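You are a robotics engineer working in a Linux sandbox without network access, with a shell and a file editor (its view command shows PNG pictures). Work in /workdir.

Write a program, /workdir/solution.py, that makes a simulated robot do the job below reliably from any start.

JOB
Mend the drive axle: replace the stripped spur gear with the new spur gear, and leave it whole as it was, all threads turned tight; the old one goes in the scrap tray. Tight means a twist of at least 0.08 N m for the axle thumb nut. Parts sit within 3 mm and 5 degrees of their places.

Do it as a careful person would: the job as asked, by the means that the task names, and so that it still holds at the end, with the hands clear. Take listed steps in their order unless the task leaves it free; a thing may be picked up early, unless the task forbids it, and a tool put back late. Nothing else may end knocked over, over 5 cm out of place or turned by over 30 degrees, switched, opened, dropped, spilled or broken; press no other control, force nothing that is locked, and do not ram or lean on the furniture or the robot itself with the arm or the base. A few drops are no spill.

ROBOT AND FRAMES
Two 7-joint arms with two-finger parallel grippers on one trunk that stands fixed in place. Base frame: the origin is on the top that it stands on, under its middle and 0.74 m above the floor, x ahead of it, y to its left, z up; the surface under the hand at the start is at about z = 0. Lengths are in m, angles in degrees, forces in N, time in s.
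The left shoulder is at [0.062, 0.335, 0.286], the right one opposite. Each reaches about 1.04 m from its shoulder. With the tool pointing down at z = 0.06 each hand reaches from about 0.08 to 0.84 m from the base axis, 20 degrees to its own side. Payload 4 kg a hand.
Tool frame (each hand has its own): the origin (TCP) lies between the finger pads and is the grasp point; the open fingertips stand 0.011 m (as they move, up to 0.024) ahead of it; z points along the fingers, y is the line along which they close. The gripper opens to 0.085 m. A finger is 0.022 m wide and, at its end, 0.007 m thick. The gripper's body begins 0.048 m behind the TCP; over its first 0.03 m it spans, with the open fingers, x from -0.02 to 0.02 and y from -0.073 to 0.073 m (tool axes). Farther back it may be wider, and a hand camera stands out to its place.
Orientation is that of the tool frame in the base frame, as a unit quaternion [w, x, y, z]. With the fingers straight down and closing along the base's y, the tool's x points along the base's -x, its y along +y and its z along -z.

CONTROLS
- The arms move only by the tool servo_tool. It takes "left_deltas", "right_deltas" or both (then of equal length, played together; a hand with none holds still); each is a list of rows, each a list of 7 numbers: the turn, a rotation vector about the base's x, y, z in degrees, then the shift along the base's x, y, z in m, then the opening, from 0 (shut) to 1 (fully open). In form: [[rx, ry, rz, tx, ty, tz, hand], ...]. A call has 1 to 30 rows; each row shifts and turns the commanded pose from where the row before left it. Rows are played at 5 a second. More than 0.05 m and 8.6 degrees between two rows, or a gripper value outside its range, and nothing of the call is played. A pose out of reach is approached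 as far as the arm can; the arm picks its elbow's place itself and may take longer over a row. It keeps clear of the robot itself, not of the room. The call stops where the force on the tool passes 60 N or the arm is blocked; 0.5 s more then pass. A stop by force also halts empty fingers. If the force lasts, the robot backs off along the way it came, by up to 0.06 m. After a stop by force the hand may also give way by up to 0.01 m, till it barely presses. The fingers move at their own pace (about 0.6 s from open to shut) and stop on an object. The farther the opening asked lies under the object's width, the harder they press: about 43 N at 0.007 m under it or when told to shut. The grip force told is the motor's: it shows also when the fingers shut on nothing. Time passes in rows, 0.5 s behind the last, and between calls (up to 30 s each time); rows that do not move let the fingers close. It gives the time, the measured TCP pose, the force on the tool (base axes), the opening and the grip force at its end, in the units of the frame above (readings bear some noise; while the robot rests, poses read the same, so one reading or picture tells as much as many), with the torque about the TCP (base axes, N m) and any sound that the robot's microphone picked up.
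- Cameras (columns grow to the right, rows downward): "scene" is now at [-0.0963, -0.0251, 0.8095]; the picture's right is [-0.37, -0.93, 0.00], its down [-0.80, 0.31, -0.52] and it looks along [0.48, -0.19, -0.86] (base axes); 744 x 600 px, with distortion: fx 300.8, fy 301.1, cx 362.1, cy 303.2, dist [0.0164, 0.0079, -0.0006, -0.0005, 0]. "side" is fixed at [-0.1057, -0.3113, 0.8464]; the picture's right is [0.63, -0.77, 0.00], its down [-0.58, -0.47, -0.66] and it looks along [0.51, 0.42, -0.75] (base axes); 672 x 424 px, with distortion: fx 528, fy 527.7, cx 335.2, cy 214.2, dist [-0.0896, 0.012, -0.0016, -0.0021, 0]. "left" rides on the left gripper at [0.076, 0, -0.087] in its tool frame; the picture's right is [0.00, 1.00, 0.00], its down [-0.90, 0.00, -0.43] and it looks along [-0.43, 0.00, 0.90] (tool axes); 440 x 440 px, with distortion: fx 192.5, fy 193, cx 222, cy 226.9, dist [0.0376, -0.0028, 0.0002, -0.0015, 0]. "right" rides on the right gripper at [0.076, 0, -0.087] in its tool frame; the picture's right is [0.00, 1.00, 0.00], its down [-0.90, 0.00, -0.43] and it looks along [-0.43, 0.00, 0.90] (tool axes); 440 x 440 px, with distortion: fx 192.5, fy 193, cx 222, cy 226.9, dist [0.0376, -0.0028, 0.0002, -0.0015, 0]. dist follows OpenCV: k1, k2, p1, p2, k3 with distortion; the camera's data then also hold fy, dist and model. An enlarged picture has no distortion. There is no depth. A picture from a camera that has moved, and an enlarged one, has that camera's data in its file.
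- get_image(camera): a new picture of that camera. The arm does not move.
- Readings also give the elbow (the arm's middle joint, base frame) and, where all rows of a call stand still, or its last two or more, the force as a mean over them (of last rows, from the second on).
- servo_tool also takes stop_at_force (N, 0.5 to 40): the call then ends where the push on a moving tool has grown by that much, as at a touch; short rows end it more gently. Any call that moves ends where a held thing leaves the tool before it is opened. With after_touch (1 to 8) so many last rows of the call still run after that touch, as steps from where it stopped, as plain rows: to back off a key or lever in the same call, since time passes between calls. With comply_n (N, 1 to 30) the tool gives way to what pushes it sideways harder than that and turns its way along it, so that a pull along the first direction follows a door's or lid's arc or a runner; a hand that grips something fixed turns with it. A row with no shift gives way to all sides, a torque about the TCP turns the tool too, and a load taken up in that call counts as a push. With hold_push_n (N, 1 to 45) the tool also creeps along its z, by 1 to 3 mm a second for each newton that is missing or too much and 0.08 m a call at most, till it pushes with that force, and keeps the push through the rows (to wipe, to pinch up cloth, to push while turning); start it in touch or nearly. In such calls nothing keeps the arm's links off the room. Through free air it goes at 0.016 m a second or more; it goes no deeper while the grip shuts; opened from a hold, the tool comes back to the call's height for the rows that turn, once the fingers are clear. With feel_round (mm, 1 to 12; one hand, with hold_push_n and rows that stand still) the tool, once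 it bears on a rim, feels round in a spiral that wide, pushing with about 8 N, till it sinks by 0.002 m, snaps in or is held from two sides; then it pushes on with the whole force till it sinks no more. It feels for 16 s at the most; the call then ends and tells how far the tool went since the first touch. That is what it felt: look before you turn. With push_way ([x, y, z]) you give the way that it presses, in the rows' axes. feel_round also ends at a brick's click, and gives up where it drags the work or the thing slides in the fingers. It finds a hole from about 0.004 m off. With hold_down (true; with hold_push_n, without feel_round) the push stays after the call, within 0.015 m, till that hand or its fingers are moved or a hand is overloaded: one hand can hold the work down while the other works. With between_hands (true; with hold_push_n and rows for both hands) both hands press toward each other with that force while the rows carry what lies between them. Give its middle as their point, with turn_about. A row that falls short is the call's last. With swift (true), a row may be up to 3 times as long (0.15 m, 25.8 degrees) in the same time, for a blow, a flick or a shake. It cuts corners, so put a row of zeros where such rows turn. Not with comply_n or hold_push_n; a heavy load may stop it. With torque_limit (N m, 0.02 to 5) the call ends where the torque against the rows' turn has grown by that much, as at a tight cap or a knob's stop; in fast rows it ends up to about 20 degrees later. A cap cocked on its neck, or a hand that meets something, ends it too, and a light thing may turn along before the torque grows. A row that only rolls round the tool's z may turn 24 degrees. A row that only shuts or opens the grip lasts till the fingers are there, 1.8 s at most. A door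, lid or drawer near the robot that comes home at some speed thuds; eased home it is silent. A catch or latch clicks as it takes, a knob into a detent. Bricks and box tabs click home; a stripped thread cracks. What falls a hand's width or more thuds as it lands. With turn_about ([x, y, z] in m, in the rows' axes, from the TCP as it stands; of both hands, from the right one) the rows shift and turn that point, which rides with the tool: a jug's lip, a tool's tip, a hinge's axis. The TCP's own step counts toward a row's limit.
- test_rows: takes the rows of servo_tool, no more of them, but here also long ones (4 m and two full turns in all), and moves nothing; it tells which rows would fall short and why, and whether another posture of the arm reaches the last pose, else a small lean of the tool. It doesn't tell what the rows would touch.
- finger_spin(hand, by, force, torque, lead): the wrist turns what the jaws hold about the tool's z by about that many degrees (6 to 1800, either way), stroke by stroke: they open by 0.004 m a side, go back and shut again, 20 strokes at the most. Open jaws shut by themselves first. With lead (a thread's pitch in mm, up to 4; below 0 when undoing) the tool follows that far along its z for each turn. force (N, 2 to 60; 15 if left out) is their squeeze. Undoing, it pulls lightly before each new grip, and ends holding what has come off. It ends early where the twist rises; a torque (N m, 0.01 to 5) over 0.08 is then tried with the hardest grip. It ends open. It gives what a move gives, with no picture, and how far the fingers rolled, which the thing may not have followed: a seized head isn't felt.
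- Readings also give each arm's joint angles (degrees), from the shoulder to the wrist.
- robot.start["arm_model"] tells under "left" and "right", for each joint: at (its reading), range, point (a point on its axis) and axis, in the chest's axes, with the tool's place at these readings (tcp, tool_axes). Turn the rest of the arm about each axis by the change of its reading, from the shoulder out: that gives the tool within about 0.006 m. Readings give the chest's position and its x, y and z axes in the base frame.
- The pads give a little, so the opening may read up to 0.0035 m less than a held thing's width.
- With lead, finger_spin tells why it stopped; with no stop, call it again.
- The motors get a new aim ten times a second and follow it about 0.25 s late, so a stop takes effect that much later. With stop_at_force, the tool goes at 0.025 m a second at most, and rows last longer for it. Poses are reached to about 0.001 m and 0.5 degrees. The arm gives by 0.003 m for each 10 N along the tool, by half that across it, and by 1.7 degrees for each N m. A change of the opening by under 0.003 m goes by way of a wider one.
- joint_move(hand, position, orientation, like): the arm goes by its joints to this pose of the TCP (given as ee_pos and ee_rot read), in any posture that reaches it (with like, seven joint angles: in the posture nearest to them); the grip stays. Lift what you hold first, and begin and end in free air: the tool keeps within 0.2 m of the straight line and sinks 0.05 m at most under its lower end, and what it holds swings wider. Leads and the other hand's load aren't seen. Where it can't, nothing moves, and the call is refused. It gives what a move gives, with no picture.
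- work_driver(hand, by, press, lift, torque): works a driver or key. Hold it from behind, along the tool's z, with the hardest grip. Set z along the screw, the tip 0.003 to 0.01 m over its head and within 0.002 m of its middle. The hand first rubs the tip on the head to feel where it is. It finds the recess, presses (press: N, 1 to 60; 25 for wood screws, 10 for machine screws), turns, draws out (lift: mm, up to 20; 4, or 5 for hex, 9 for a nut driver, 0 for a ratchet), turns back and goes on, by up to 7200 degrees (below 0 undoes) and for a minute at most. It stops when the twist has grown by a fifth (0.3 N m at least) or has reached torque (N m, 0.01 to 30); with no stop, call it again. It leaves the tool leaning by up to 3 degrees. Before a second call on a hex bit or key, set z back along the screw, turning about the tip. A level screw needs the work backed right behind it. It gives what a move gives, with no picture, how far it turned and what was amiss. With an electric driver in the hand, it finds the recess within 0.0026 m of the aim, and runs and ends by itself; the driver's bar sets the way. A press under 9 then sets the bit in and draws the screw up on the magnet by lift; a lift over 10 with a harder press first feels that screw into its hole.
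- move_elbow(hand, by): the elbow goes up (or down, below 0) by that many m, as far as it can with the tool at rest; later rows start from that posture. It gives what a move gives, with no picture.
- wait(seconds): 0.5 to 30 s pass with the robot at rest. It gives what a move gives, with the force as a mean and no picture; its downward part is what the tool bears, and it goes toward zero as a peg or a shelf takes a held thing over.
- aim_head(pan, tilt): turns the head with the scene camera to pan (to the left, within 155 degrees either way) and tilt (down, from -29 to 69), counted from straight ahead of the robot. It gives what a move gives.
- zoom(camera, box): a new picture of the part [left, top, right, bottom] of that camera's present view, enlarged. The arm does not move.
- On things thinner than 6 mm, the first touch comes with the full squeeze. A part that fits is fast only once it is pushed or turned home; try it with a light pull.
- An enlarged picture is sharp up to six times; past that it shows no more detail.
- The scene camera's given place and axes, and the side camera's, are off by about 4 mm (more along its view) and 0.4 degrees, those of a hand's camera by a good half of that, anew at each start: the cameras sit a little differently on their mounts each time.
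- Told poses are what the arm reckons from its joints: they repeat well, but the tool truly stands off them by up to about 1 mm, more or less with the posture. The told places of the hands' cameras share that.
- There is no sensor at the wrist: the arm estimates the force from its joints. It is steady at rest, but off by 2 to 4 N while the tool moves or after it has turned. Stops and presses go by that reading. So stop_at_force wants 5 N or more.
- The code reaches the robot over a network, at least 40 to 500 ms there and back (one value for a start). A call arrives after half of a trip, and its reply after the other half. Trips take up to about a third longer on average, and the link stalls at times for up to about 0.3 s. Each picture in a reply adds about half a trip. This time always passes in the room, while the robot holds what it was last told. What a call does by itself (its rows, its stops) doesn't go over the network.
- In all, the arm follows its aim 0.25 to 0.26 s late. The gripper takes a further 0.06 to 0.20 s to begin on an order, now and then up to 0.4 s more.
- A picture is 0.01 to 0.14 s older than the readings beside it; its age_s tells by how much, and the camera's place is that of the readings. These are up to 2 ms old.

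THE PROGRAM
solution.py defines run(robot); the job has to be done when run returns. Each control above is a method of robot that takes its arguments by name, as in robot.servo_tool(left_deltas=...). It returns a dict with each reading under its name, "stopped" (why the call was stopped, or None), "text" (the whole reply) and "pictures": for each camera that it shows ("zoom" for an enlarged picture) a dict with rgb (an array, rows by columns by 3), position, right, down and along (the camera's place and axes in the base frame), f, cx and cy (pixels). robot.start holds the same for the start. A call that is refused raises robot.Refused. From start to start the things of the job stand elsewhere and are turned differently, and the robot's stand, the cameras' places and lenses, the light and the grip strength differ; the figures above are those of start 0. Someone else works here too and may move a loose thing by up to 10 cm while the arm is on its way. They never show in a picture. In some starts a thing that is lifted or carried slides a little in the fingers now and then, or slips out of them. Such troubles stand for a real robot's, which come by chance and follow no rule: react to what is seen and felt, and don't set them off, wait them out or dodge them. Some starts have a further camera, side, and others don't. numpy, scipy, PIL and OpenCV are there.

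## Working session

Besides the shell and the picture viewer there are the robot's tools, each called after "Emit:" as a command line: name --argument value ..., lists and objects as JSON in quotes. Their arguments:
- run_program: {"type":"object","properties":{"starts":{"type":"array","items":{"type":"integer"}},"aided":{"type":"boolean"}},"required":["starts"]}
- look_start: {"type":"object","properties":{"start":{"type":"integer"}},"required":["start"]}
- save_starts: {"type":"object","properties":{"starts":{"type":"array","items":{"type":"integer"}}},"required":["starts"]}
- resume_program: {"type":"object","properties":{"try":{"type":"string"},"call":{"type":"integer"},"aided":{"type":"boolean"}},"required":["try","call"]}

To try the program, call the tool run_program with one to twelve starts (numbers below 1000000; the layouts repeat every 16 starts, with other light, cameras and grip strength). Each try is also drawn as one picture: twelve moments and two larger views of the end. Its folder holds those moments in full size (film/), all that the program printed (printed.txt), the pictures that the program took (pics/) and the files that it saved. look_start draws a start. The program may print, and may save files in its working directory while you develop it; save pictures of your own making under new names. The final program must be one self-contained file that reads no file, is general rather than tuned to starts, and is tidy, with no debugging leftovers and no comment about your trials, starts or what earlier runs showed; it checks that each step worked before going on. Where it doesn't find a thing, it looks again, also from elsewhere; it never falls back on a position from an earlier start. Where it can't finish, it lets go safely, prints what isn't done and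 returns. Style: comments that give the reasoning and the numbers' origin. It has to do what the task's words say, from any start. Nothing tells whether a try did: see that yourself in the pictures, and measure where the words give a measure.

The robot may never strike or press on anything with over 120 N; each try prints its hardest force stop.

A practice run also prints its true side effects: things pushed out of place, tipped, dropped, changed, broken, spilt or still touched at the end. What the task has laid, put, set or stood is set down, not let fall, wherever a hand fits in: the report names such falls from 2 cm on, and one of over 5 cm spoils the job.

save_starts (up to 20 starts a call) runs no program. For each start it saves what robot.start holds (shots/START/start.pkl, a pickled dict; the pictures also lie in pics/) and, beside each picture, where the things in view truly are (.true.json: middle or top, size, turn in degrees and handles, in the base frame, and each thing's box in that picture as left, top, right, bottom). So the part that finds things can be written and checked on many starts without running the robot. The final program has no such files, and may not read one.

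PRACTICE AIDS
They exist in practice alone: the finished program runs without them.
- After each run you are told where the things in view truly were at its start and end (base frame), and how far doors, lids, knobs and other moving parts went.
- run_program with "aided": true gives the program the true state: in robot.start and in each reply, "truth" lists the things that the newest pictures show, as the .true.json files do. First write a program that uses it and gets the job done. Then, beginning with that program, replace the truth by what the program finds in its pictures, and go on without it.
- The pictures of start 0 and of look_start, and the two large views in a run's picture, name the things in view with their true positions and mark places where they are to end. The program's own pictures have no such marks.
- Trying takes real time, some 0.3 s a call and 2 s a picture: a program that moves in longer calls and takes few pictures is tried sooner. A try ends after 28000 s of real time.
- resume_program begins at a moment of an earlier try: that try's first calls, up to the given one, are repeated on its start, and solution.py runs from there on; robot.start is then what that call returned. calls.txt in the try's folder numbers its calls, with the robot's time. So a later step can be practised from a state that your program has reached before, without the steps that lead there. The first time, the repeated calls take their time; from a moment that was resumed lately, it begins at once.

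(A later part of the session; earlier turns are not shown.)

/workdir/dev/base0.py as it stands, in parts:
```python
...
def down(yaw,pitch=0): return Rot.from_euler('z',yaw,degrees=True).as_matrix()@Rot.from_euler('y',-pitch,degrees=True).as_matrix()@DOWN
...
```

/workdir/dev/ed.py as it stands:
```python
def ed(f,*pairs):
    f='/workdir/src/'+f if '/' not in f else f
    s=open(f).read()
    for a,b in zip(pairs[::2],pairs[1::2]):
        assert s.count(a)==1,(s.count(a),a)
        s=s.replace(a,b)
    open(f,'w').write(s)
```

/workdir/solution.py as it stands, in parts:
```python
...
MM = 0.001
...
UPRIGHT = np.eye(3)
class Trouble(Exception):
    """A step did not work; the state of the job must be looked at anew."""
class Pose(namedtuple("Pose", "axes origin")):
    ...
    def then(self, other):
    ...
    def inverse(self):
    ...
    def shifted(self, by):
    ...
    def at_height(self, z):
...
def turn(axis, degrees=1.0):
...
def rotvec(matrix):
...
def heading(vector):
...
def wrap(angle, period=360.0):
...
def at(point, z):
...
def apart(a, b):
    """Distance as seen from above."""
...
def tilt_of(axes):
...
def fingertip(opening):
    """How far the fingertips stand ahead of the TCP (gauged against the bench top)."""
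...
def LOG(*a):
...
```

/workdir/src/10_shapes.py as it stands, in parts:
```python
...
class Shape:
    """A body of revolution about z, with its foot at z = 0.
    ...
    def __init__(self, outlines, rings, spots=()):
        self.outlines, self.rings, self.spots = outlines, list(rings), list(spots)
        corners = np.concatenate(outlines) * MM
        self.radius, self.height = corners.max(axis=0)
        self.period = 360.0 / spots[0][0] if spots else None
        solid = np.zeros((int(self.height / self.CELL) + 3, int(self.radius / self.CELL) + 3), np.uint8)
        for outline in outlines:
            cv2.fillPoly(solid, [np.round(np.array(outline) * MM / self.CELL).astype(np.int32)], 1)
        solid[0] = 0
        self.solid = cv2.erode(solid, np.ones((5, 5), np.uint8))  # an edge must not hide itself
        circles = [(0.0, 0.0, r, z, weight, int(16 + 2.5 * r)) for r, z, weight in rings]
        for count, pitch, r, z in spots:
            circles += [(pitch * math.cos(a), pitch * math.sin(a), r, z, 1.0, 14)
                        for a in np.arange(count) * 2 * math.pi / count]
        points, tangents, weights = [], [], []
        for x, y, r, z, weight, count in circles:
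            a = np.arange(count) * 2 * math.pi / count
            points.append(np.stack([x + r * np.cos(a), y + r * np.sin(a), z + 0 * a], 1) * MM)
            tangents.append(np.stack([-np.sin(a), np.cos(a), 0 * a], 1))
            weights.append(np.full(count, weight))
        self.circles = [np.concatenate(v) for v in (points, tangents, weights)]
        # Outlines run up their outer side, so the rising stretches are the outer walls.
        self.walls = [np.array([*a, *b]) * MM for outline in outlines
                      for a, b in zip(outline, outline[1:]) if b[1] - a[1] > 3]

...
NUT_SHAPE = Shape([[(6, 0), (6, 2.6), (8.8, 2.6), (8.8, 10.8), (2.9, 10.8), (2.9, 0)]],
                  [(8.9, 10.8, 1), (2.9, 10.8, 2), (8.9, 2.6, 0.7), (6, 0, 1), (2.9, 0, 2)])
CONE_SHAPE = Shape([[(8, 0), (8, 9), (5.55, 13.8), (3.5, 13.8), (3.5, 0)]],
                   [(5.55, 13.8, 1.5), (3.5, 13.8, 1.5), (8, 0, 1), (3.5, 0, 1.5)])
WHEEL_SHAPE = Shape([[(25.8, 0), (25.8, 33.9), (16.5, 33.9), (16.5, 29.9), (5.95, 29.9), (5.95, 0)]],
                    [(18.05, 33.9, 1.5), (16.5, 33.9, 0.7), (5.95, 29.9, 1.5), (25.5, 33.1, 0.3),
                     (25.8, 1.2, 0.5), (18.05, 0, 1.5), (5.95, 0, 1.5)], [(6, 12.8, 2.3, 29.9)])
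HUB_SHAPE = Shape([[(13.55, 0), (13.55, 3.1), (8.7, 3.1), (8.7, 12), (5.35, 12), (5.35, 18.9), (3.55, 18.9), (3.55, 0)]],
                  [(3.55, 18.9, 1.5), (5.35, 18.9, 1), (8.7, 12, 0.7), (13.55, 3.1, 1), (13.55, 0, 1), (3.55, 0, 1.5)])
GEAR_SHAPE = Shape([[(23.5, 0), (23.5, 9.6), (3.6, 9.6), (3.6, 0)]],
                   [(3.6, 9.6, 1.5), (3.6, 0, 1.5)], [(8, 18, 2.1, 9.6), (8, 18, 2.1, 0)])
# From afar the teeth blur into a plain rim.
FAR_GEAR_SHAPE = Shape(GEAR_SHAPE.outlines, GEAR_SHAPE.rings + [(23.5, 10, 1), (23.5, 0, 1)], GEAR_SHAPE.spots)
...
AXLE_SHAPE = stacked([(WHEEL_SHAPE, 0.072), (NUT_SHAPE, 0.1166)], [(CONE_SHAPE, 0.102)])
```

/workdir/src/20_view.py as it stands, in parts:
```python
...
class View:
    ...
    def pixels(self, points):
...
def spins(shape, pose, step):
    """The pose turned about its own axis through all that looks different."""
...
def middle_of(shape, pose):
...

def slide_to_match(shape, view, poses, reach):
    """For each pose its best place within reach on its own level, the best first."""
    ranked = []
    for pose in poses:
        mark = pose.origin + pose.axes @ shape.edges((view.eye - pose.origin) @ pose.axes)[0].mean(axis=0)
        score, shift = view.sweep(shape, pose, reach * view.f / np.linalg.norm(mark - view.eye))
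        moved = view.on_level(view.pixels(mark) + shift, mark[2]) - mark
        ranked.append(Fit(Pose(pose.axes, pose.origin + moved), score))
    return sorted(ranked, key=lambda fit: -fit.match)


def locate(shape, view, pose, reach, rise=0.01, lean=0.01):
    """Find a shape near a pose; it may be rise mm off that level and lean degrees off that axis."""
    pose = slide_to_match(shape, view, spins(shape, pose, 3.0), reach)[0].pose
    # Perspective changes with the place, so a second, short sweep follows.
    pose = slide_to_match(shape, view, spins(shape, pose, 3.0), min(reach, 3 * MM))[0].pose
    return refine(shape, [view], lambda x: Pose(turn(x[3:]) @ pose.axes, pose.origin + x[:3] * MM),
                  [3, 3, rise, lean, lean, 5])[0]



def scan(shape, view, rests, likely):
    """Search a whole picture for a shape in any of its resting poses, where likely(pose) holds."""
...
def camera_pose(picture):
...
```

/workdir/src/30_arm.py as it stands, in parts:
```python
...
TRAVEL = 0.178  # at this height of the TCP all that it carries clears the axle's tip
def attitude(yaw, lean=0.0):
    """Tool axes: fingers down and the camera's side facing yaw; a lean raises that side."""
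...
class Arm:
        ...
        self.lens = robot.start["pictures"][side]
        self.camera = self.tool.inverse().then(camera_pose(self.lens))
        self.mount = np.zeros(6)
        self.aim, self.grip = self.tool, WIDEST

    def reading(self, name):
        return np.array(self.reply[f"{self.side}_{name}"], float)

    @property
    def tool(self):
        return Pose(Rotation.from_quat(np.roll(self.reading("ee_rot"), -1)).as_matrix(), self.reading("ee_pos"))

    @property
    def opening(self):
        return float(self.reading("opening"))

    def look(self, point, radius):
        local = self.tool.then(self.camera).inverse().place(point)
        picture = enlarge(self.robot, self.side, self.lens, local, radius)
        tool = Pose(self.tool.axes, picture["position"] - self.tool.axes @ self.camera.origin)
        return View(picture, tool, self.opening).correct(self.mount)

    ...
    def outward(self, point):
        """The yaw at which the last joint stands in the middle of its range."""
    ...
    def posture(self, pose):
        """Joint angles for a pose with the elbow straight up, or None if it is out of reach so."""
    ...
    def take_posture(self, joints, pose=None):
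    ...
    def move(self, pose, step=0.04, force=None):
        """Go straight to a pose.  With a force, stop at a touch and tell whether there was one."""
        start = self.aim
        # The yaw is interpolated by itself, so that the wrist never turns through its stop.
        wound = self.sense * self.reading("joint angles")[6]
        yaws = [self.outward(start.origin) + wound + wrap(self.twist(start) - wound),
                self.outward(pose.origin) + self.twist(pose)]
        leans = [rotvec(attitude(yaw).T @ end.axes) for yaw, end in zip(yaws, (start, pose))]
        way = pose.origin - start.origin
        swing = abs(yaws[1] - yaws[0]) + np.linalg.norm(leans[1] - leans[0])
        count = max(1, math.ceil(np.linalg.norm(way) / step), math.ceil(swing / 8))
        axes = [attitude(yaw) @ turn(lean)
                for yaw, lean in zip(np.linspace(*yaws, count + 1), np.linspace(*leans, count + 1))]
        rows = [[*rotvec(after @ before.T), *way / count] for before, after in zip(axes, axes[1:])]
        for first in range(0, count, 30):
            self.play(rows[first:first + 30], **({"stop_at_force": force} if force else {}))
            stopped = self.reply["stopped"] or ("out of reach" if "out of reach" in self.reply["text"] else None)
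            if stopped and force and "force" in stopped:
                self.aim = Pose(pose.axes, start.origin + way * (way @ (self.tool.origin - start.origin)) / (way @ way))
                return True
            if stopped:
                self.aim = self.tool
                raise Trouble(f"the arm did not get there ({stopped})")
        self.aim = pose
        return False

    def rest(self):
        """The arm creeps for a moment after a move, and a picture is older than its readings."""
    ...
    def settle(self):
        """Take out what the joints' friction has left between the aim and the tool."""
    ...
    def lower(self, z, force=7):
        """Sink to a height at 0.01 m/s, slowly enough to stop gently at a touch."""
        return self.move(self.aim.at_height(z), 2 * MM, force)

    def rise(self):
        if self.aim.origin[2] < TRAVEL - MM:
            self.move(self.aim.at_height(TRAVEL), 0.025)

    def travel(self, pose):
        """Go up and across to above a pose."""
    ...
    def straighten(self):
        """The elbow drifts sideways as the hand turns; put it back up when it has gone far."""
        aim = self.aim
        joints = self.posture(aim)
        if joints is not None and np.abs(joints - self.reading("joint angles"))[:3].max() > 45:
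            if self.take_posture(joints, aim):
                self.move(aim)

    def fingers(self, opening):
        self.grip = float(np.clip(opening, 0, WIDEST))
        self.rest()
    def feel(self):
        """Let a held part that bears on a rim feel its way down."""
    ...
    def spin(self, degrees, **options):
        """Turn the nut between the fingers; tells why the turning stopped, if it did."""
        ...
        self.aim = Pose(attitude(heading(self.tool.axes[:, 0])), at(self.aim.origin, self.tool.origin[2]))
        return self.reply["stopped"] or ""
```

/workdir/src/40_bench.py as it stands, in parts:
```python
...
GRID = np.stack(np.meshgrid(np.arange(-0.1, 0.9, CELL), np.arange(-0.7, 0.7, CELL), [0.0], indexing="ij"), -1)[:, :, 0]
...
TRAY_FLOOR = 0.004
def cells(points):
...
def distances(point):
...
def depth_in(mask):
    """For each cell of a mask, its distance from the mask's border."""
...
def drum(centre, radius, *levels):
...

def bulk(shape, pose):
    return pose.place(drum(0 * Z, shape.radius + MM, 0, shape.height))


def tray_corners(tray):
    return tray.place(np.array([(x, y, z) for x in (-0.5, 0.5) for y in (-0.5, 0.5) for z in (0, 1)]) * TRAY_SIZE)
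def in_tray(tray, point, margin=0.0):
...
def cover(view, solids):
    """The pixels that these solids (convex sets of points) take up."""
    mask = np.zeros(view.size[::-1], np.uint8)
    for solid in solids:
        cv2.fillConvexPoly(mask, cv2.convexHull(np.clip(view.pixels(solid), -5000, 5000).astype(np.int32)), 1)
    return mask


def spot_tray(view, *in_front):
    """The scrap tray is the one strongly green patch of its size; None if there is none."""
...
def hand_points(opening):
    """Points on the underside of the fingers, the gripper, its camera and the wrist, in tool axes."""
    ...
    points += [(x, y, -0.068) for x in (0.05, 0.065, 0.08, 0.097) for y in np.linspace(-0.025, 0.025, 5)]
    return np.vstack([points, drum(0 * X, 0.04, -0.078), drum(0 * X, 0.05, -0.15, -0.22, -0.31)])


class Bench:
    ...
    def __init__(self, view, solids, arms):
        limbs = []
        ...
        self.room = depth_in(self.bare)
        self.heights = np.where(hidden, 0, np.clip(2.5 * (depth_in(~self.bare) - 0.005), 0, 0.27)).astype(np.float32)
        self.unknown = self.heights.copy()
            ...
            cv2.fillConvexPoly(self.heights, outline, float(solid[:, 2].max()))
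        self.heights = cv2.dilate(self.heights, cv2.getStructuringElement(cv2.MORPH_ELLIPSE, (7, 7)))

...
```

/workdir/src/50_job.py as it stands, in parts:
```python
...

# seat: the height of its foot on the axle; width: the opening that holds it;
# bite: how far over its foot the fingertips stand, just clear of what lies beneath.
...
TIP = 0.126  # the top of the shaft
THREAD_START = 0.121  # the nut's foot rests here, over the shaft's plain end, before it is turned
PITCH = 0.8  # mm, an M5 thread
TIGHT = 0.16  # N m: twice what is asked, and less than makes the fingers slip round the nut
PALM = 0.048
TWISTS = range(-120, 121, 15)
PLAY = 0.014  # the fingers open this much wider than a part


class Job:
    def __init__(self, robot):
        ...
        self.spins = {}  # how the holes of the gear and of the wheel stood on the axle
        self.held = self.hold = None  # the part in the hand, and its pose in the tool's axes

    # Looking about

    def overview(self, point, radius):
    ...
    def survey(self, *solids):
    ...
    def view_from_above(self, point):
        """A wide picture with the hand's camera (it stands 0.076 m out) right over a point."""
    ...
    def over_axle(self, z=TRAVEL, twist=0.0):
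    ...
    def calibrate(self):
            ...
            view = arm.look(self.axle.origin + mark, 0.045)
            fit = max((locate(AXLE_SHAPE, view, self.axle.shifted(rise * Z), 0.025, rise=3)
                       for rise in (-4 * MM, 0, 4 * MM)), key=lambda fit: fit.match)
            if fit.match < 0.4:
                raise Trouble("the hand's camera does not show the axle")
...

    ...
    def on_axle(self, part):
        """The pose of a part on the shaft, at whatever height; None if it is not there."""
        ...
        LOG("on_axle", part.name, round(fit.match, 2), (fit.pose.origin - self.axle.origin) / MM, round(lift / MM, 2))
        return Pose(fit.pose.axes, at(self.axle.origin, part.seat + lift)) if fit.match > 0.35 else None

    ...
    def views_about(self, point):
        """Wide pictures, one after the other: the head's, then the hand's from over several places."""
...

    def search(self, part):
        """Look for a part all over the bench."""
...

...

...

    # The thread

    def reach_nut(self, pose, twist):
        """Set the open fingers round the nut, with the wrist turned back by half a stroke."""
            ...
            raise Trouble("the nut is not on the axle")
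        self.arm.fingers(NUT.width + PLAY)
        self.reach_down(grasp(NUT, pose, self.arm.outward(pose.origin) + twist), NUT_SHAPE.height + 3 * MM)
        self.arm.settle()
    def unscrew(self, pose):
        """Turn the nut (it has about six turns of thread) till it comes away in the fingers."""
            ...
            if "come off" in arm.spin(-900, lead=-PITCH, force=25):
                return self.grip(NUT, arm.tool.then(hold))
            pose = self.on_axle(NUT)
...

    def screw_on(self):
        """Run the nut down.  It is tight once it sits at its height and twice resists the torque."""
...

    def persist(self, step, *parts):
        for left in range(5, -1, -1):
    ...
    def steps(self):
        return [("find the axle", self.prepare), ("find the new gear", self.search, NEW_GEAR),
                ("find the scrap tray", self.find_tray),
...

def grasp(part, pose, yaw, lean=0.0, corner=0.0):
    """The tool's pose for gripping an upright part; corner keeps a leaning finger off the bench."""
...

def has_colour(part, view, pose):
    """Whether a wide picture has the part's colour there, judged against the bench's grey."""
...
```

```bash
cd /workdir && python - <<'E'
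exec(open('/workdir/dev/ed.py').read())
s=open('src/10_shapes.py').read()
a=s.index('CONE_SHAPE = ');b=s.index('GEAR_SHAPE = ')
s=s[:a]+'''CONE_SHAPE = Shape([[(8, 0), (8, 9), (5.55, 13.8), (3.5, 13.8), (3.5, 0)]],
                   [(5.53, 13.8, 1.5), (3.52, 13.4, 1.5), (8.03, 0.1, 1), (3.5, 0, 1.5)])
WHEEL_SHAPE = Shape([[(25.9, 0), (25.9, 33.9), (16.5, 33.9), (16.5, 29.9), (5.9, 29.9), (5.9, 0)]],
                    [(18.05, 33.9, 1.5), (16.5, 33.9, 0.7), (5.9, 29.8, 1.5), (25.5, 33.1, 0.3),
                     (25.95, 1.6, 0.5), (18.05, 0, 1.5), (5.9, 0, 1.5)], [(6, 12.8, 2.3, 29.9)])
HUB_SHAPE = Shape([[(14, 0), (14, 2.4), (13.5, 3), (9, 3), (9, 11.4), (8.5, 12), (5.5, 12), (5.5, 18.3),
                    (5, 19), (4, 19), (3.5, 18.5), (3.5, 0)]],
                  [(13.9, 0.1, 1), (14, 2.4, 1), (13.5, 3.1, 0.4), (9, 3.1, 0.4), (9, 11.4, 0.8), (8.5, 11.9, 0.4),
                   (5.5, 12.3, 0.4), (5.5, 18.3, 1), (5, 19, 0.5), (3.5, 18.5, 2), (3.5, 0, 1.5)])
'''+s[b:]
s=s.replace('''        self.period =''','''        self.hull = np.array([r * turn(Z, angle)[0] + z * Z for r, z in corners for angle in range(0, 360, 15)])
        self.period =''')
open('src/10_shapes.py','w').write(s)

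ed('20_view.py','''    pose = slide_to_match(shape, view, spins(shape, pose, 3.0), reach)[0].pose
''','''    levels = np.arange(-(2 * rise // 3), 2 * rise // 3 + 1) * 3 * MM
    poses = [spun.shifted(level * Z) for level in levels for spun in spins(shape, pose, 4.0)]
    pose = slide_to_match(shape, view, poses, reach)[0].pose
''','''def slide_to_match(''','''def resting(shape, axes, point):
    """The shape with these axes, lying on the level of a point and with its middle over it."""
    middle = axes[:, 2] * shape.height / 2
    return Pose(axes, point - at(middle, (shape.hull @ axes[2]).min()))


def slide_to_match(''')
ed('30_arm.py','''        tool = Pose(self.tool.axes, picture["position"] - self.tool.axes @ self.camera.origin)
''','''        tool = camera_pose(picture).then(self.camera.inverse())
''','''        return self.move(self.aim.at_height(z), 2 * MM, force)
''','''        if self.move(self.aim.at_height(z), 2 * MM, force):
            return True
        held_back = self.tool.origin[2] > z + 2 * MM  # a touch in the last rows has not built up the force
        if held_back:
            self.move(self.aim.at_height(self.tool.origin[2]))
        return held_back
''','''        aim = self.aim
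        joints = self.posture(aim)
        if joints is not None and np.abs(joints - self.reading("joint angles"))[:3].max() > 45:
            if self.take_posture(joints, aim):
                self.move(aim)
''','''        aim = self.aim
        high = aim.at_height(TRAVEL + 0.05)  # a move by the joints may sag by that much
        joints = self.posture(high)
        if joints is not None and np.abs(joints - self.reading("joint angles"))[:3].max() > 55:
            self.move(high)
            self.take_posture(joints, high)
            self.move(aim)
''','''        return self.reply["stopped"] or ""
''','''        self.grip = 0.0 if self.gripping else self.opening
        return self.reply["stopped"] or ""
''','''    def look(self''','''    @property
    def gripping(self):
        """The fingers are never told to shut fully, so they press only with something between them."""
        return self.reading("grasp_force") > 8 and self.opening > 4 * MM

    def look(self''')
ed('40_bench.py','''def bulk(shape, pose):
    return pose.place(drum(0 * Z, shape.radius + MM, 0, shape.height))


''','','np.clip(2.5 * (depth_in(~self.bare) - 0.005), 0, 0.27)','2.5 * np.maximum(depth_in(~self.bare) - 0.005, 0)',
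'''drum(0 * X, 0.05, -0.15, -0.22, -0.31)])''','''drum(0 * X, 0.05, -0.12, -0.16, -0.2, -0.25), drum(0 * X, 0.11, -0.31)])''',
'''        self.heights = cv2.dilate''','''        # The robot keeps its hands this far from its own trunk and the arms' columns.
        for centre, radius in [(0 * X, 0.075)] + [(arm.shoulder, 0.095) for arm in arms]:
            self.heights[distances(centre) < radius] = 0.25
        self.heights = cv2.dilate''')

s=open('src/50_job.py').read()
a=s.index('# seat: the height');b=s.index('TIP = ')
s=s[:a]+'''# width: the opening that holds a part; waist: how high over its foot the pads bear;
# depth: how far the fingertips reach past that, which keeps them just off what lies beneath.
Grip = namedtuple("Grip", "width waist depth")
# seat: the height of its foot on the axle; lying: its tilt once it has fallen over.
Part = namedtuple("Part", "name shape seat lying grip")
NUT = Part("thumb nut", NUT_SHAPE, 0.1166, 90, Grip(0.0173, 0.0067, 0.0057))
CONE = Part("thrust cone", CONE_SHAPE, 0.102, 90, Grip(0.0157, 0.006, 0.0016))
WHEEL = Part("foam wheel", WHEEL_SHAPE, 0.072, 90, Grip(0.0517, 0.017, 0.010))
HUB = Part("drive hub", HUB_SHAPE, 0.060, 118, Grip(0.0175, 0.0075, 0.003))
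OLD_GEAR = Part("stripped gear", GEAR_SHAPE, 0.050, 22, Grip(0.0477, 0.005, 0.004))
NEW_GEAR = OLD_GEAR._replace(name="new gear")
FLANGE = Grip(0.0277, 0.0015, 0.003)  # a fallen hub's flange would be in the way of any other grip

'''+s[b:]
s=s.replace('''TWISTS = range(-120, 121, 15)
''','''TWISTS = range(-120, 121, 15)
LEANS = (-40, -24, -12, 0, 12, 24, 40, 54)  # further than the outer two, camera or wrist would meet the bench
''')
a=s.index('    def search(self');b=s.index('    # The thread')
s=s[:a]+'''    def floor_at(self, point):
        return at(point, TRAY_FLOOR if self.tray and in_tray(self.tray, point) else 0)

    def sightings(self, part):
        """The places on the bench where wide pictures seem to show a part, as they turn up."""
        centre = self.loose.get(part, self.lost_at or self.axle).origin
        self.arm.travel(self.over_axle(0.26))
        bench = self.survey()
        shape = FAR_GEAR_SHAPE if part.shape is GEAR_SHAPE else part.shape
        taken = [middle_of(other.shape, pose) for other, pose in self.loose.items() if other is not part]
        for view in self.views_about(at(centre, 0)):
            def likely(pose):
                middle = middle_of(shape, pose)
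                free = all(apart(middle, point) > 0.012 for point in taken) and apart(middle, self.axle.origin) > 0.025
                return free and bench.unknown[cells(middle)] < 0.1 and has_colour(part, view, pose)

            fits = scan(shape, view, rests(part, 0 * Z, 30), likely)
            LOG("search", part.name, [(round(f.match, 2), (f.pose.origin / MM).round(), round(tilt_of(f.pose.axes))) for f in fits[:3]])
            if fits and fits[0].match > 0.6:
                taken.append(middle_of(shape, fits[0].pose))
                yield fits[0].pose
        raise Trouble(f"the {part.name} is not to be seen")

    def find(self, part):
        self.loose[part] = next(self.sightings(part))

    def find_tray(self):
        for view in self.views_about(self.tray.origin if self.tray else self.axle.origin):
            tray = spot_tray(view)
            if tray:
                self.tray = tray
                return
        raise Trouble("the scrap tray is not to be seen")

    def study(self, part, poses):
        """Which of these poses, and just where, a close look shows a part in; None if in none."""
        shape = FAR_GEAR_SHAPE if part.shape is GEAR_SHAPE else part.shape
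        self.arm.rest()
        view = self.arm.look(middle_of(shape, poses[0]), shape.radius + 0.022)
        best = {}
        for pose, _ in slide_to_match(shape, view, poses, 0.015):
            best.setdefault(round(tilt_of(pose.axes)), []).append(pose)
        fits = [locate(part.shape, view, pose, 3 * MM, lean=5 if 0 < tilt < 45 else 0.01)
                for tilt, ranked in best.items() for pose in ranked[:3 if tilt % 180 else 1]]
        LOG("pick", part.name, [(round(f.match, 2), round(tilt_of(f.pose.axes)), round(heading(f.pose.axes[:, 2]))) for f in fits])
        # Standing is the likeliest, so it wins a close decision.
        fit = max(fits, key=lambda fit: fit.match + 0.04 * (tilt_of(fit.pose.axes) < 0.5))
        return fit.pose if fit.match > 0.45 else None

    # Gripping

    def choose(self, plans, opening):
        """The first pose of the cheapest plan (cost, tool poses) that has room and is within reach."""
        arm, points, reached = self.arm, hand_points(opening), {}

        def cost(tool):
            crowding = self.bench.crowding(tool, points) / MM
            failed = sum(apart(tool.origin, other.origin) < 0.02 and np.linalg.norm(rotvec(tool.axes @ other.axes.T)) < 25
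                         for other in self.shunned)
            return crowding + 4 * max(crowding - 8, 0) + (arm.twist(tool) / 60) ** 2 + 6 * failed

        def reachable(tool):
            if id(tool) not in reached:
                reached[id(tool)] = abs(arm.twist(tool)) < 130 and all(
                    arm.posture(pose) is not None for pose in (tool, tool.at_height(TRAVEL)))
            return reached[id(tool)]

        for _, tools in sorted(plans, key=lambda plan: plan[0] + sum(map(cost, plan[1]))):
            if all(map(reachable, tools)):
                LOG("choose", round(_, 1), [(round(arm.twist(t)), round(lean_of(t.axes[2])), round(self.bench.crowding(t, points) / MM, 1)) for t in tools])
                self.chosen = tools[0]
                return tools[0]
        raise Trouble("the place is out of reach")

    def reach_down(self, tool, clear):
        """Down to a pose: briskly till clear above it, then feeling the way."""
        arm = self.arm
        arm.descend(tool.shifted(clear * Z))
        arm.settle()
        if arm.lower(tool.origin[2]) and arm.aim.origin[2] > tool.origin[2] + 4 * MM:
            raise Trouble("something is in the fingers' way")

    def grip(self, part, pose, grip):
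        self.arm.fingers(grip.width - 0.01)
        if abs(self.arm.opening - grip.width) > 3 * MM:
            raise Trouble(f"the fingers missed the {part.name}")
        self.held, self.hold = part, self.arm.tool.inverse().then(pose)
        self.square = tilt_of(self.hold.axes) > 172
        self.loose.pop(part, None)

    def carried(self):
        return self.arm.tool.then(self.hold)

    def check_hold(self):
        """See how the part now sits in the fingers; it may have slid."""
        arm, shape = self.arm, self.held.shape
        if not arm.gripping:
            raise Trouble(f"the {self.held.name} slipped out")
        view = arm.look(middle_of(shape, self.carried()), shape.radius + 0.014)
        expected = view.tool.then(self.hold)
        fit, leaning = (locate(shape, view, expected, 8 * MM, rise=3, lean=lean) for lean in (0.01, 4))
        # A single picture tells a lean to about 2 degrees only; less than that is left alone.
        if tilt_of(expected.axes.T @ leaning.pose.axes) > 2.5 and leaning.match > fit.match:
            fit = leaning
        LOG("hold", self.held.name, round(fit.match, 2), view.tool.inverse().then(fit.pose).origin / MM, "was", self.hold.origin / MM, "axis", np.degrees((view.tool.axes.T @ leaning.pose.axes)[:2, 2]), fit is leaning)
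        if fit.match > 0.4:
            self.hold = view.tool.inverse().then(fit.pose)
        self.square = fit.match > 0.4 and tilt_of(self.hold.axes) > 168

    def release(self):
        self.arm.fingers(self.arm.opening + PLAY)
        self.held = None
        self.arm.rise()

    def pull_off(self, part, pose):
        """Draw a part up and off the shaft."""
        arm = self.arm
        self.spins.setdefault(part.shape, heading(pose.axes[:, 0]))
        if part is NUT:
            self.unscrew(pose)
        else:
            tool = self.gear_grasp(part, pose) if part.shape is GEAR_SHAPE else grasp(part.grip, pose, arm.outward(pose.origin))
            arm.fingers(part.grip.width + PLAY)
            arm.travel(tool)
            self.reach_down(tool, part.shape.height + 4 * MM)
            arm.settle()
            self.grip(part, pose, part.grip)
        if arm.move(arm.aim.shifted(max(TIP + 8 * MM - self.carried().origin[2], MM) * Z), 5 * MM, 25):
            raise Trouble(f"the {part.name} sticks on the axle")

    def gear_grasp(self, part, pose):
        """Upright, the palm would meet the shaft before the fingers were round the gear.

        Leaning by 24 degrees, it passes 0.01 m beside it.  The same lean must do in the tray.
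        """
        self.survey().clear(pose.origin, 0.05)
        self.bench.clear(self.tray.origin, 0.05)
        plans = []
        for lean in (24, -24):
            here, there = ([grasp(part.grip, place, self.arm.outward(place.origin) + twist, lean) for twist in TWISTS]
                           for place in (pose, self.tray.at_height(0.01)))
            plans += [(lean < 0, (first, second)) for first in here for second in there]
        return self.choose(plans, part.grip.width + PLAY)

    def bench_grasp(self, part, pose):
        """The grip and the tool's pose for a loose part: one that lets it be stood up, if need be."""
        tilt = tilt_of(pose.axes)
        grip = FLANGE if part is HUB and tilt > 45 else part.grip
        floor = self.floor_at(pose.origin)[2] + (grip.waist - grip.depth if tilt < 5 else MM)
        yaws = [self.arm.outward(pose.origin) + twist for twist in TWISTS]
        if 5 < tilt < 175:
            yaws = [heading(pose.axes[:, 2]), heading(-pose.axes[:, 2])]
        plans = []
        for yaw in yaws:
            for lean in LEANS:
                tool = grasp(grip, pose, yaw, lean, floor)
                needed = lean_of(pose.axes[:, 2] @ tool.axes)
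                short = abs(needed - np.clip(needed, LEANS[0], LEANS[-1]))
                cost = short / 3 if short <= RIGHTS_ITSELF else 25 + max(short - part.lying, 0)
                plans.append((cost + (abs(lean) + abs(needed)) / 6 + (lean / 40) ** 2, [tool]))
        return grip, self.choose(plans, grip.width + PLAY)

    def pick_up(self, part, pose):
        """Take a part from the bench, looking again at each stage in case it has been moved."""
        arm, shape = self.arm, part.shape
        place = self.floor_at(middle_of(shape, pose))
        self.survey(pose.place(shape.hull)).clear(place, shape.radius + 0.01)
        _, above = self.bench_grasp(part, Pose(UPRIGHT, place))
        arm.fingers(part.grip.width + 2 * PLAY)
        arm.travel(above)
        arm.descend(above.shifted((0.045 + shape.radius) * Z))
        pose = self.study(part, rests(part, place, 15))
        if pose is None:
            return False
        self.loose[part] = pose
        grip, tool = self.bench_grasp(part, pose)
        arm.fingers(grip.width + PLAY)
        if np.linalg.norm(rotvec(tool.axes @ above.axes.T)) > 20:
            arm.travel(tool)
        clear = np.ptp(pose.place(shape.hull)[:, 2]) + 4 * MM
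        arm.descend(tool.shifted(clear * Z))
        seen = self.study(part, [pose])
        if seen is None:
            return False
        self.reach_down(tool.shifted(at(middle_of(shape, seen) - middle_of(shape, pose), 0)), clear)
        self.grip(part, seen, grip)
        arm.move(arm.aim.shifted(0.015 * Z), 0.01)
        return True

    def fetch(self, part):
        """Get a part into the hand from wherever it is."""
        if self.held is part or (part in self.loose and self.pick_up(part, self.loose[part])):
            return
        pose = None if part in self.loose else self.on_axle(part)
        if pose:
            return self.pull_off(part, pose)
        for pose in self.sightings(part):
            if self.pick_up(part, pose):
                return

    # Putting

    def standing_lean(self):
        """The tool's lean at which the held part is upright."""
        return lean_of(self.hold.axes[:, 2])

    def laying(self, point, twist, lean):
        """The tool's pose at which the held part, or a finger beside it, comes to bear at a point."""
        axes = attitude(self.arm.outward(point) + twist, lean)
        tool = resting(self.held.shape, axes @ self.hold.axes, point).then(self.hold.inverse())
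        corner = tool.origin[2] + fingertip(self.arm.opening) * axes[2, 2] - HALF_FINGER * abs(axes[2, 0])
        return tool.shifted(max(point[2] - corner, 0) * Z)

    def set_down(self, tool):
        """Lower the held part till it bears, and only then let go."""
        arm, part = self.arm, self.held
        arm.descend(tool.shifted(0.036 * Z))
        if not arm.lower(tool.origin[2] - 0.012) or arm.aim.origin[2] > tool.origin[2] + 0.012:
            raise Trouble(f"the {part.name} does not come to rest")
        if not arm.gripping:
            raise Trouble(f"the {part.name} slipped out")
        self.loose[part] = self.carried()
        self.release()

    def free_spots(self, radius, count):
        """Places on bare bench, near the axle but clear of all that is tall, each with its cost."""
        bench = self.survey()
        cost = 30 * (distances(self.axle.origin) + 30 * np.maximum(radius + 0.035 - bench.room, 0)
                     + 4 * np.maximum(0.09 - depth_in(bench.heights < 0.1), 0)
                     + 4 * np.maximum(np.abs(distances(self.arm.shoulder) - 0.48) - 0.14, 0))
        for _ in range(count):
            cell = np.unravel_index(np.argmin(cost), cost.shape)
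            yield cost[cell], GRID[cell]
            cost[distances(GRID[cell]) < 0.04] = np.inf

    def set_aside(self, part):
        """Stand a part on the bench.  One that cannot be turned that far at once is laid on its side."""
        self.fetch(part)
        self.check_hold()
        needed = self.standing_lean()
        on_side = abs(needed - np.clip(needed, LEANS[0], LEANS[-1])) > RIGHTS_ITSELF + 5
        lean = np.clip(needed - on_side * math.copysign(part.lying, needed), LEANS[0], LEANS[-1])
        plans = []
        for cost, spot in self.free_spots(part.shape.radius, 4 if self.square else 14):
            for twist in TWISTS:
                tool = self.laying(spot, twist, lean)
                plans.append((cost + 20 * on_side, [tool]))
                if on_side:  # it should point where the hand has room to lean over it next
                    laid = tool.then(self.hold)
                    plans += [(cost, [tool, grasp(part.grip, laid, heading(way * laid.axes[:, 2]), -40 * way, MM)])
                              for way in (1, -1)]
        tool = self.choose(plans, self.arm.opening + PLAY)
        self.arm.travel(tool)
        self.set_down(tool)

    def scrap(self, part):
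        """Lay a part in the middle of the scrap tray, unless it lies there already."""
        arm = self.arm
        if part in self.loose and self.scrapped():
            return
        self.fetch(part)
        self.check_hold()
        self.find_tray()
        self.survey().clear(self.tray.origin, 0.05)
        tool = self.choose([(abs(off), [self.laying(at(self.tray.origin, TRAY_FLOOR), twist, self.standing_lean() + off)])
                            for twist in TWISTS for off in (0, -10, 10, -20, 20)], arm.opening + PLAY)
        arm.travel(tool)
        arm.rest()
        tray = spot_tray(arm.look(self.tray.origin, 0.18), self.carried().place(part.shape.hull))
        if tray is None:
            raise Trouble("the scrap tray is no longer there")
        tool, self.tray = tool.shifted(tray.origin - self.tray.origin), tray
        arm.travel(tool)
        self.set_down(tool)
        if not self.scrapped():
            raise Trouble(f"the {part.name} does not lie in the tray")

    def scrapped(self):
        tray = spot_tray(self.view_from_above(self.tray.origin))
        if tray is None:
            self.find_tray()
        self.tray = tray or self.tray
        fit = locate(FAR_GEAR_SHAPE, self.arm.look(self.tray.origin, 0.08), self.tray.at_height(TRAY_FLOOR), 0.04)
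        LOG("scrapped", round(fit.match, 2), self.tray.inverse().place(fit.pose.origin) / MM)
        return fit.match > 0.45 and in_tray(self.tray, fit.pose.origin, 0.018)

    def presenting(self, foot):
        """The tool's pose that has the held part upright at a point, with its holes as they were."""
        axes = attitude(self.arm.outward(foot), self.standing_lean())
        shape = self.held.shape
        if shape.period:
            axes = turn(Z, wrap(self.spins[shape] - heading(axes @ self.hold.axes[:, 0]), shape.period)) @ axes
        return Pose(axes, foot - axes @ self.hold.origin)

    def slide_on(self, level):
        """Lower the held part over the shaft till its foot is at this level."""
        arm, part = self.arm, self.held
        start = at(self.axle.origin, TIP + 8 * MM)
        arm.travel(self.presenting(start))
        for _ in range(2):
            self.check_hold()
            if not self.square:
                raise Trouble(f"the {part.name} sits askew in the fingers")
            arm.move(self.presenting(start), 0.01)
            arm.settle()
        # The palm must stay over the shaft's tip, so a gear slides the last few millimetres alone.
        lowest = TIP - PALM + 1.5 * MM
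        for _ in range(5):
            arm.lower(max(lowest, arm.tool.origin[2] + level - 6 * MM - self.carried().origin[2]))
            self.check_hold()
            LOG("slide_on", part.name, round((self.carried().origin[2] - level) / MM, 1), (self.carried().origin - self.axle.origin)[:2] / MM)
            if self.carried().origin[2] < level + 2.5 * MM or arm.tool.origin[2] < lowest + 1.5 * MM:
                return
            arm.feel()
        raise Trouble(f"the {part.name} does not go onto the axle")

    def mount(self, part):
        """Put a part on the axle, and see that it sits at its height."""
        for _ in range(5):
            self.fetch(part)
            if self.square:
                break
            self.set_aside(part)
        else:
            raise Trouble(f"the {part.name} cannot be stood up")
        self.slide_on(THREAD_START if part is NUT else part.seat)
        self.release()
        pose = self.on_axle(part)
        if part is NUT:
            self.screw_on(pose)
        elif pose is None or pose.origin[2] > part.seat + 2.5 * MM:
            raise Trouble(f"the {part.name} is not seated")

'''+s[b:]
a=s.index('    def screw_on');b=s.index('    def persist')
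s=s[:a]+'''    def screw_on(self, pose):
        """Run the nut down.  It is tight once it sits at its height and twice resists the torque."""
        resisted = 0
        for _ in range(9):
            self.reach_nut(pose, 60)
            stopped = self.arm.spin(90 if resisted else 900, lead=PITCH, force=20, torque=TIGHT)
            resisted = resisted + 1 if "torque" in stopped else 0
            pose = self.on_axle(NUT)
            if resisted == 2:
                if pose is None or pose.origin[2] > NUT.seat + 1.5 * MM:
                    raise Trouble("the nut jams before it is home")
                return
        raise Trouble("the nut does not become tight")

    # The whole

    def recover(self):
        """Get clear after a trouble; a part that is still in the fingers stays there."""
        arm = self.arm
        if arm is None:
            return
        self.shunned += [self.chosen] if self.chosen else []
        arm.rest()
        if self.held and not arm.gripping:
            self.held, self.lost_at = None, arm.tool
        if self.held is None:
            arm.fingers(arm.opening + PLAY / 2)
        arm.rise()

'''+s[b:]
a=s.index('def grasp(');b=s.index('def has_colour')
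s=s[:a]+'''def lean_of(up):
    """The lean at which this direction, given in the tool's axes, points up."""
    return math.degrees(math.atan2(up[0], -up[2]))


def grasp(grip, pose, yaw, lean=0.0, floor=-1.0):
    """The tool's pose for gripping a part, with no corner of a finger under the height floor."""
    axes = attitude(yaw, lean)
    waist = pose.place(grip.waist * Z)
    sine, cosine, room = abs(axes[2, 0]), -axes[2, 2], waist[2] - floor
    # Short of room, first reach less deep, then take the part nearer to the pads' low corner.
    depth = min(grip.depth, max((room - HALF_FINGER * sine) / cosine, 2.5 * MM))
    aside = np.clip(HALF_FINGER - (room - depth * cosine) / sine, 0, HALF_FINGER - 2 * MM) if lean else 0.0
    tips = waist + depth * axes[:, 2] + math.copysign(aside, lean) * axes[:, 0]
    tips[2] = max(tips[2], floor + HALF_FINGER * sine)
    return Pose(axes, tips - fingertip(grip.width) * axes[:, 2])


def rests(part, point, step):
    """The ways a part can lie at a point: upright, fallen over in any direction, or upside down."""
    ways = [pose.axes for pose in spins(part.shape, Pose(UPRIGHT, point), step / 3)]
    ways += [turn(Z, yaw) @ turn(Y, part.lying) for yaw in range(0, 360, step)]
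    if part.shape is not GEAR_SHAPE:
        ways.append(turn(Y, 180))
    return [resting(part.shape, axes, point) for axes in ways]


'''+s[b:]
open('src/50_job.py','w').write(s)
ed('50_job.py','''    mask = np.zeros(view.size[::-1], np.uint8)
    outline = view.pixels(pose.place(drum(0 * Z, 0.8 * part.shape.radius, 0, part.shape.height)))
    cv2.fillConvexPoly(mask, cv2.convexHull(outline.astype(np.int32)), 1)
''','''    mask = cover(view, [pose.place(part.shape.hull)])
''','self.search, NEW_GEAR','self.find, NEW_GEAR','NUT.width + PLAY','NUT.grip.width + PLAY','grasp(NUT, pose,','grasp(NUT.grip, pose,','arm.tool.then(hold))','arm.tool.then(hold), NUT.grip)',
'''PALM = 0.048
''','''PALM = 0.048
HALF_FINGER = 0.011
RIGHTS_ITSELF = 30  # let go with no more tilt than this, each part drops onto its foot
''','''        self.held = self.hold = None  # the part in the hand, and its pose in the tool's axes
''','''        self.held = self.hold = None  # the part in the hand, and its pose in the tool's axes
        self.square = False  # whether it sits well enough to go onto the shaft
        self.chosen, self.shunned = None, []  # the latest planned pose of the tool, and those that failed
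''','''            fit = max((locate(AXLE_SHAPE, view, self.axle.shifted(rise * Z), 0.025, rise=3)
                       for rise in (-4 * MM, 0, 4 * MM)), key=lambda fit: fit.match)
''','''            fit = locate(AXLE_SHAPE, view, self.axle, 0.025, rise=3)
''','if fit.match > 0.35 else None','if fit.match > 0.48 else None')
ed('30_arm.py','''    def rise(self):''','''    def descend(self, pose):
        """Down through free air; a leaning hand, which needs more room, still goes by feel."""
        if tilt_of(pose.axes) > 150:
            self.move(pose, 0.025)
        elif self.move(pose, 5 * MM, 12):
            raise Trouble("something is in the hand's way")

    def rise(self):''','''way * (way @ (self.tool.origin - start.origin)) / (way @ way))''','''way * (way @ (self.tool.origin - start.origin)) / (way @ way + 1e-12))''')
E
cat > dev/probe_drop.py <<'E'
_steps3=Job.steps
def _drop(j,part,lean,z):
    for _ in range(5):
        j.fetch(part)
        if j.square: break
        j.set_aside(part)
    spot=next(j.free_spots(0.04,1))[1];a=j.arm
    tool=j.choose([(0,[j.laying(spot,t,lean).shifted(z*Z)]) for t in TWISTS],0.06)
    a.travel(tool);a.move(tool);a.fingers(a.opening+0.02);j.held=None;j.lost_at=a.tool;a.rest();a.rest();LOG('DROPPED',part.name,a.tool.origin)
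def _right(j,part):
    for _ in range(5):
        j.fetch(part);sq=j.square
        j.set_aside(part)
        if sq: return
def _steps4(j):
    _steps3(j);out=[]
    for p,l,z in DROPS: out+=[('drop '+p.name,lambda *a:_drop(j,*a),p,l,z),('right '+p.name,lambda p:_right(j,p),p)]
    return out
Job.steps=_steps4
E
echo "DROPS=[(CONE,54,0.07),(HUB,54,0.12),(NUT,54,0.07),(WHEEL,62,0.04)]" > dev/p.py; ls runs/012_start14/state*; python dev/build.py runs/012_start14/state08*.py dev/probe_drop.py dev/p.py; python -m pyflakes solution.py 2>&1 | head
```

```text
runs/012_start14/state01_call21.py
runs/012_start14/state02_call27.py
runs/012_start14/state03_call28.py
runs/012_start14/state04_call79.py
runs/012_start14/state05_call101.py
runs/012_start14/state06_call121.py
runs/012_start14/state07_call151.py
runs/012_start14/state08_call182.py
runs/012_start14/state09_call213.py
runs/012_start14/state10_call266.py
runs/012_start14/state11_call301.py
runs/012_start14/state12_call332.py
1425 lines
python3.13: No module named pyflakes
```

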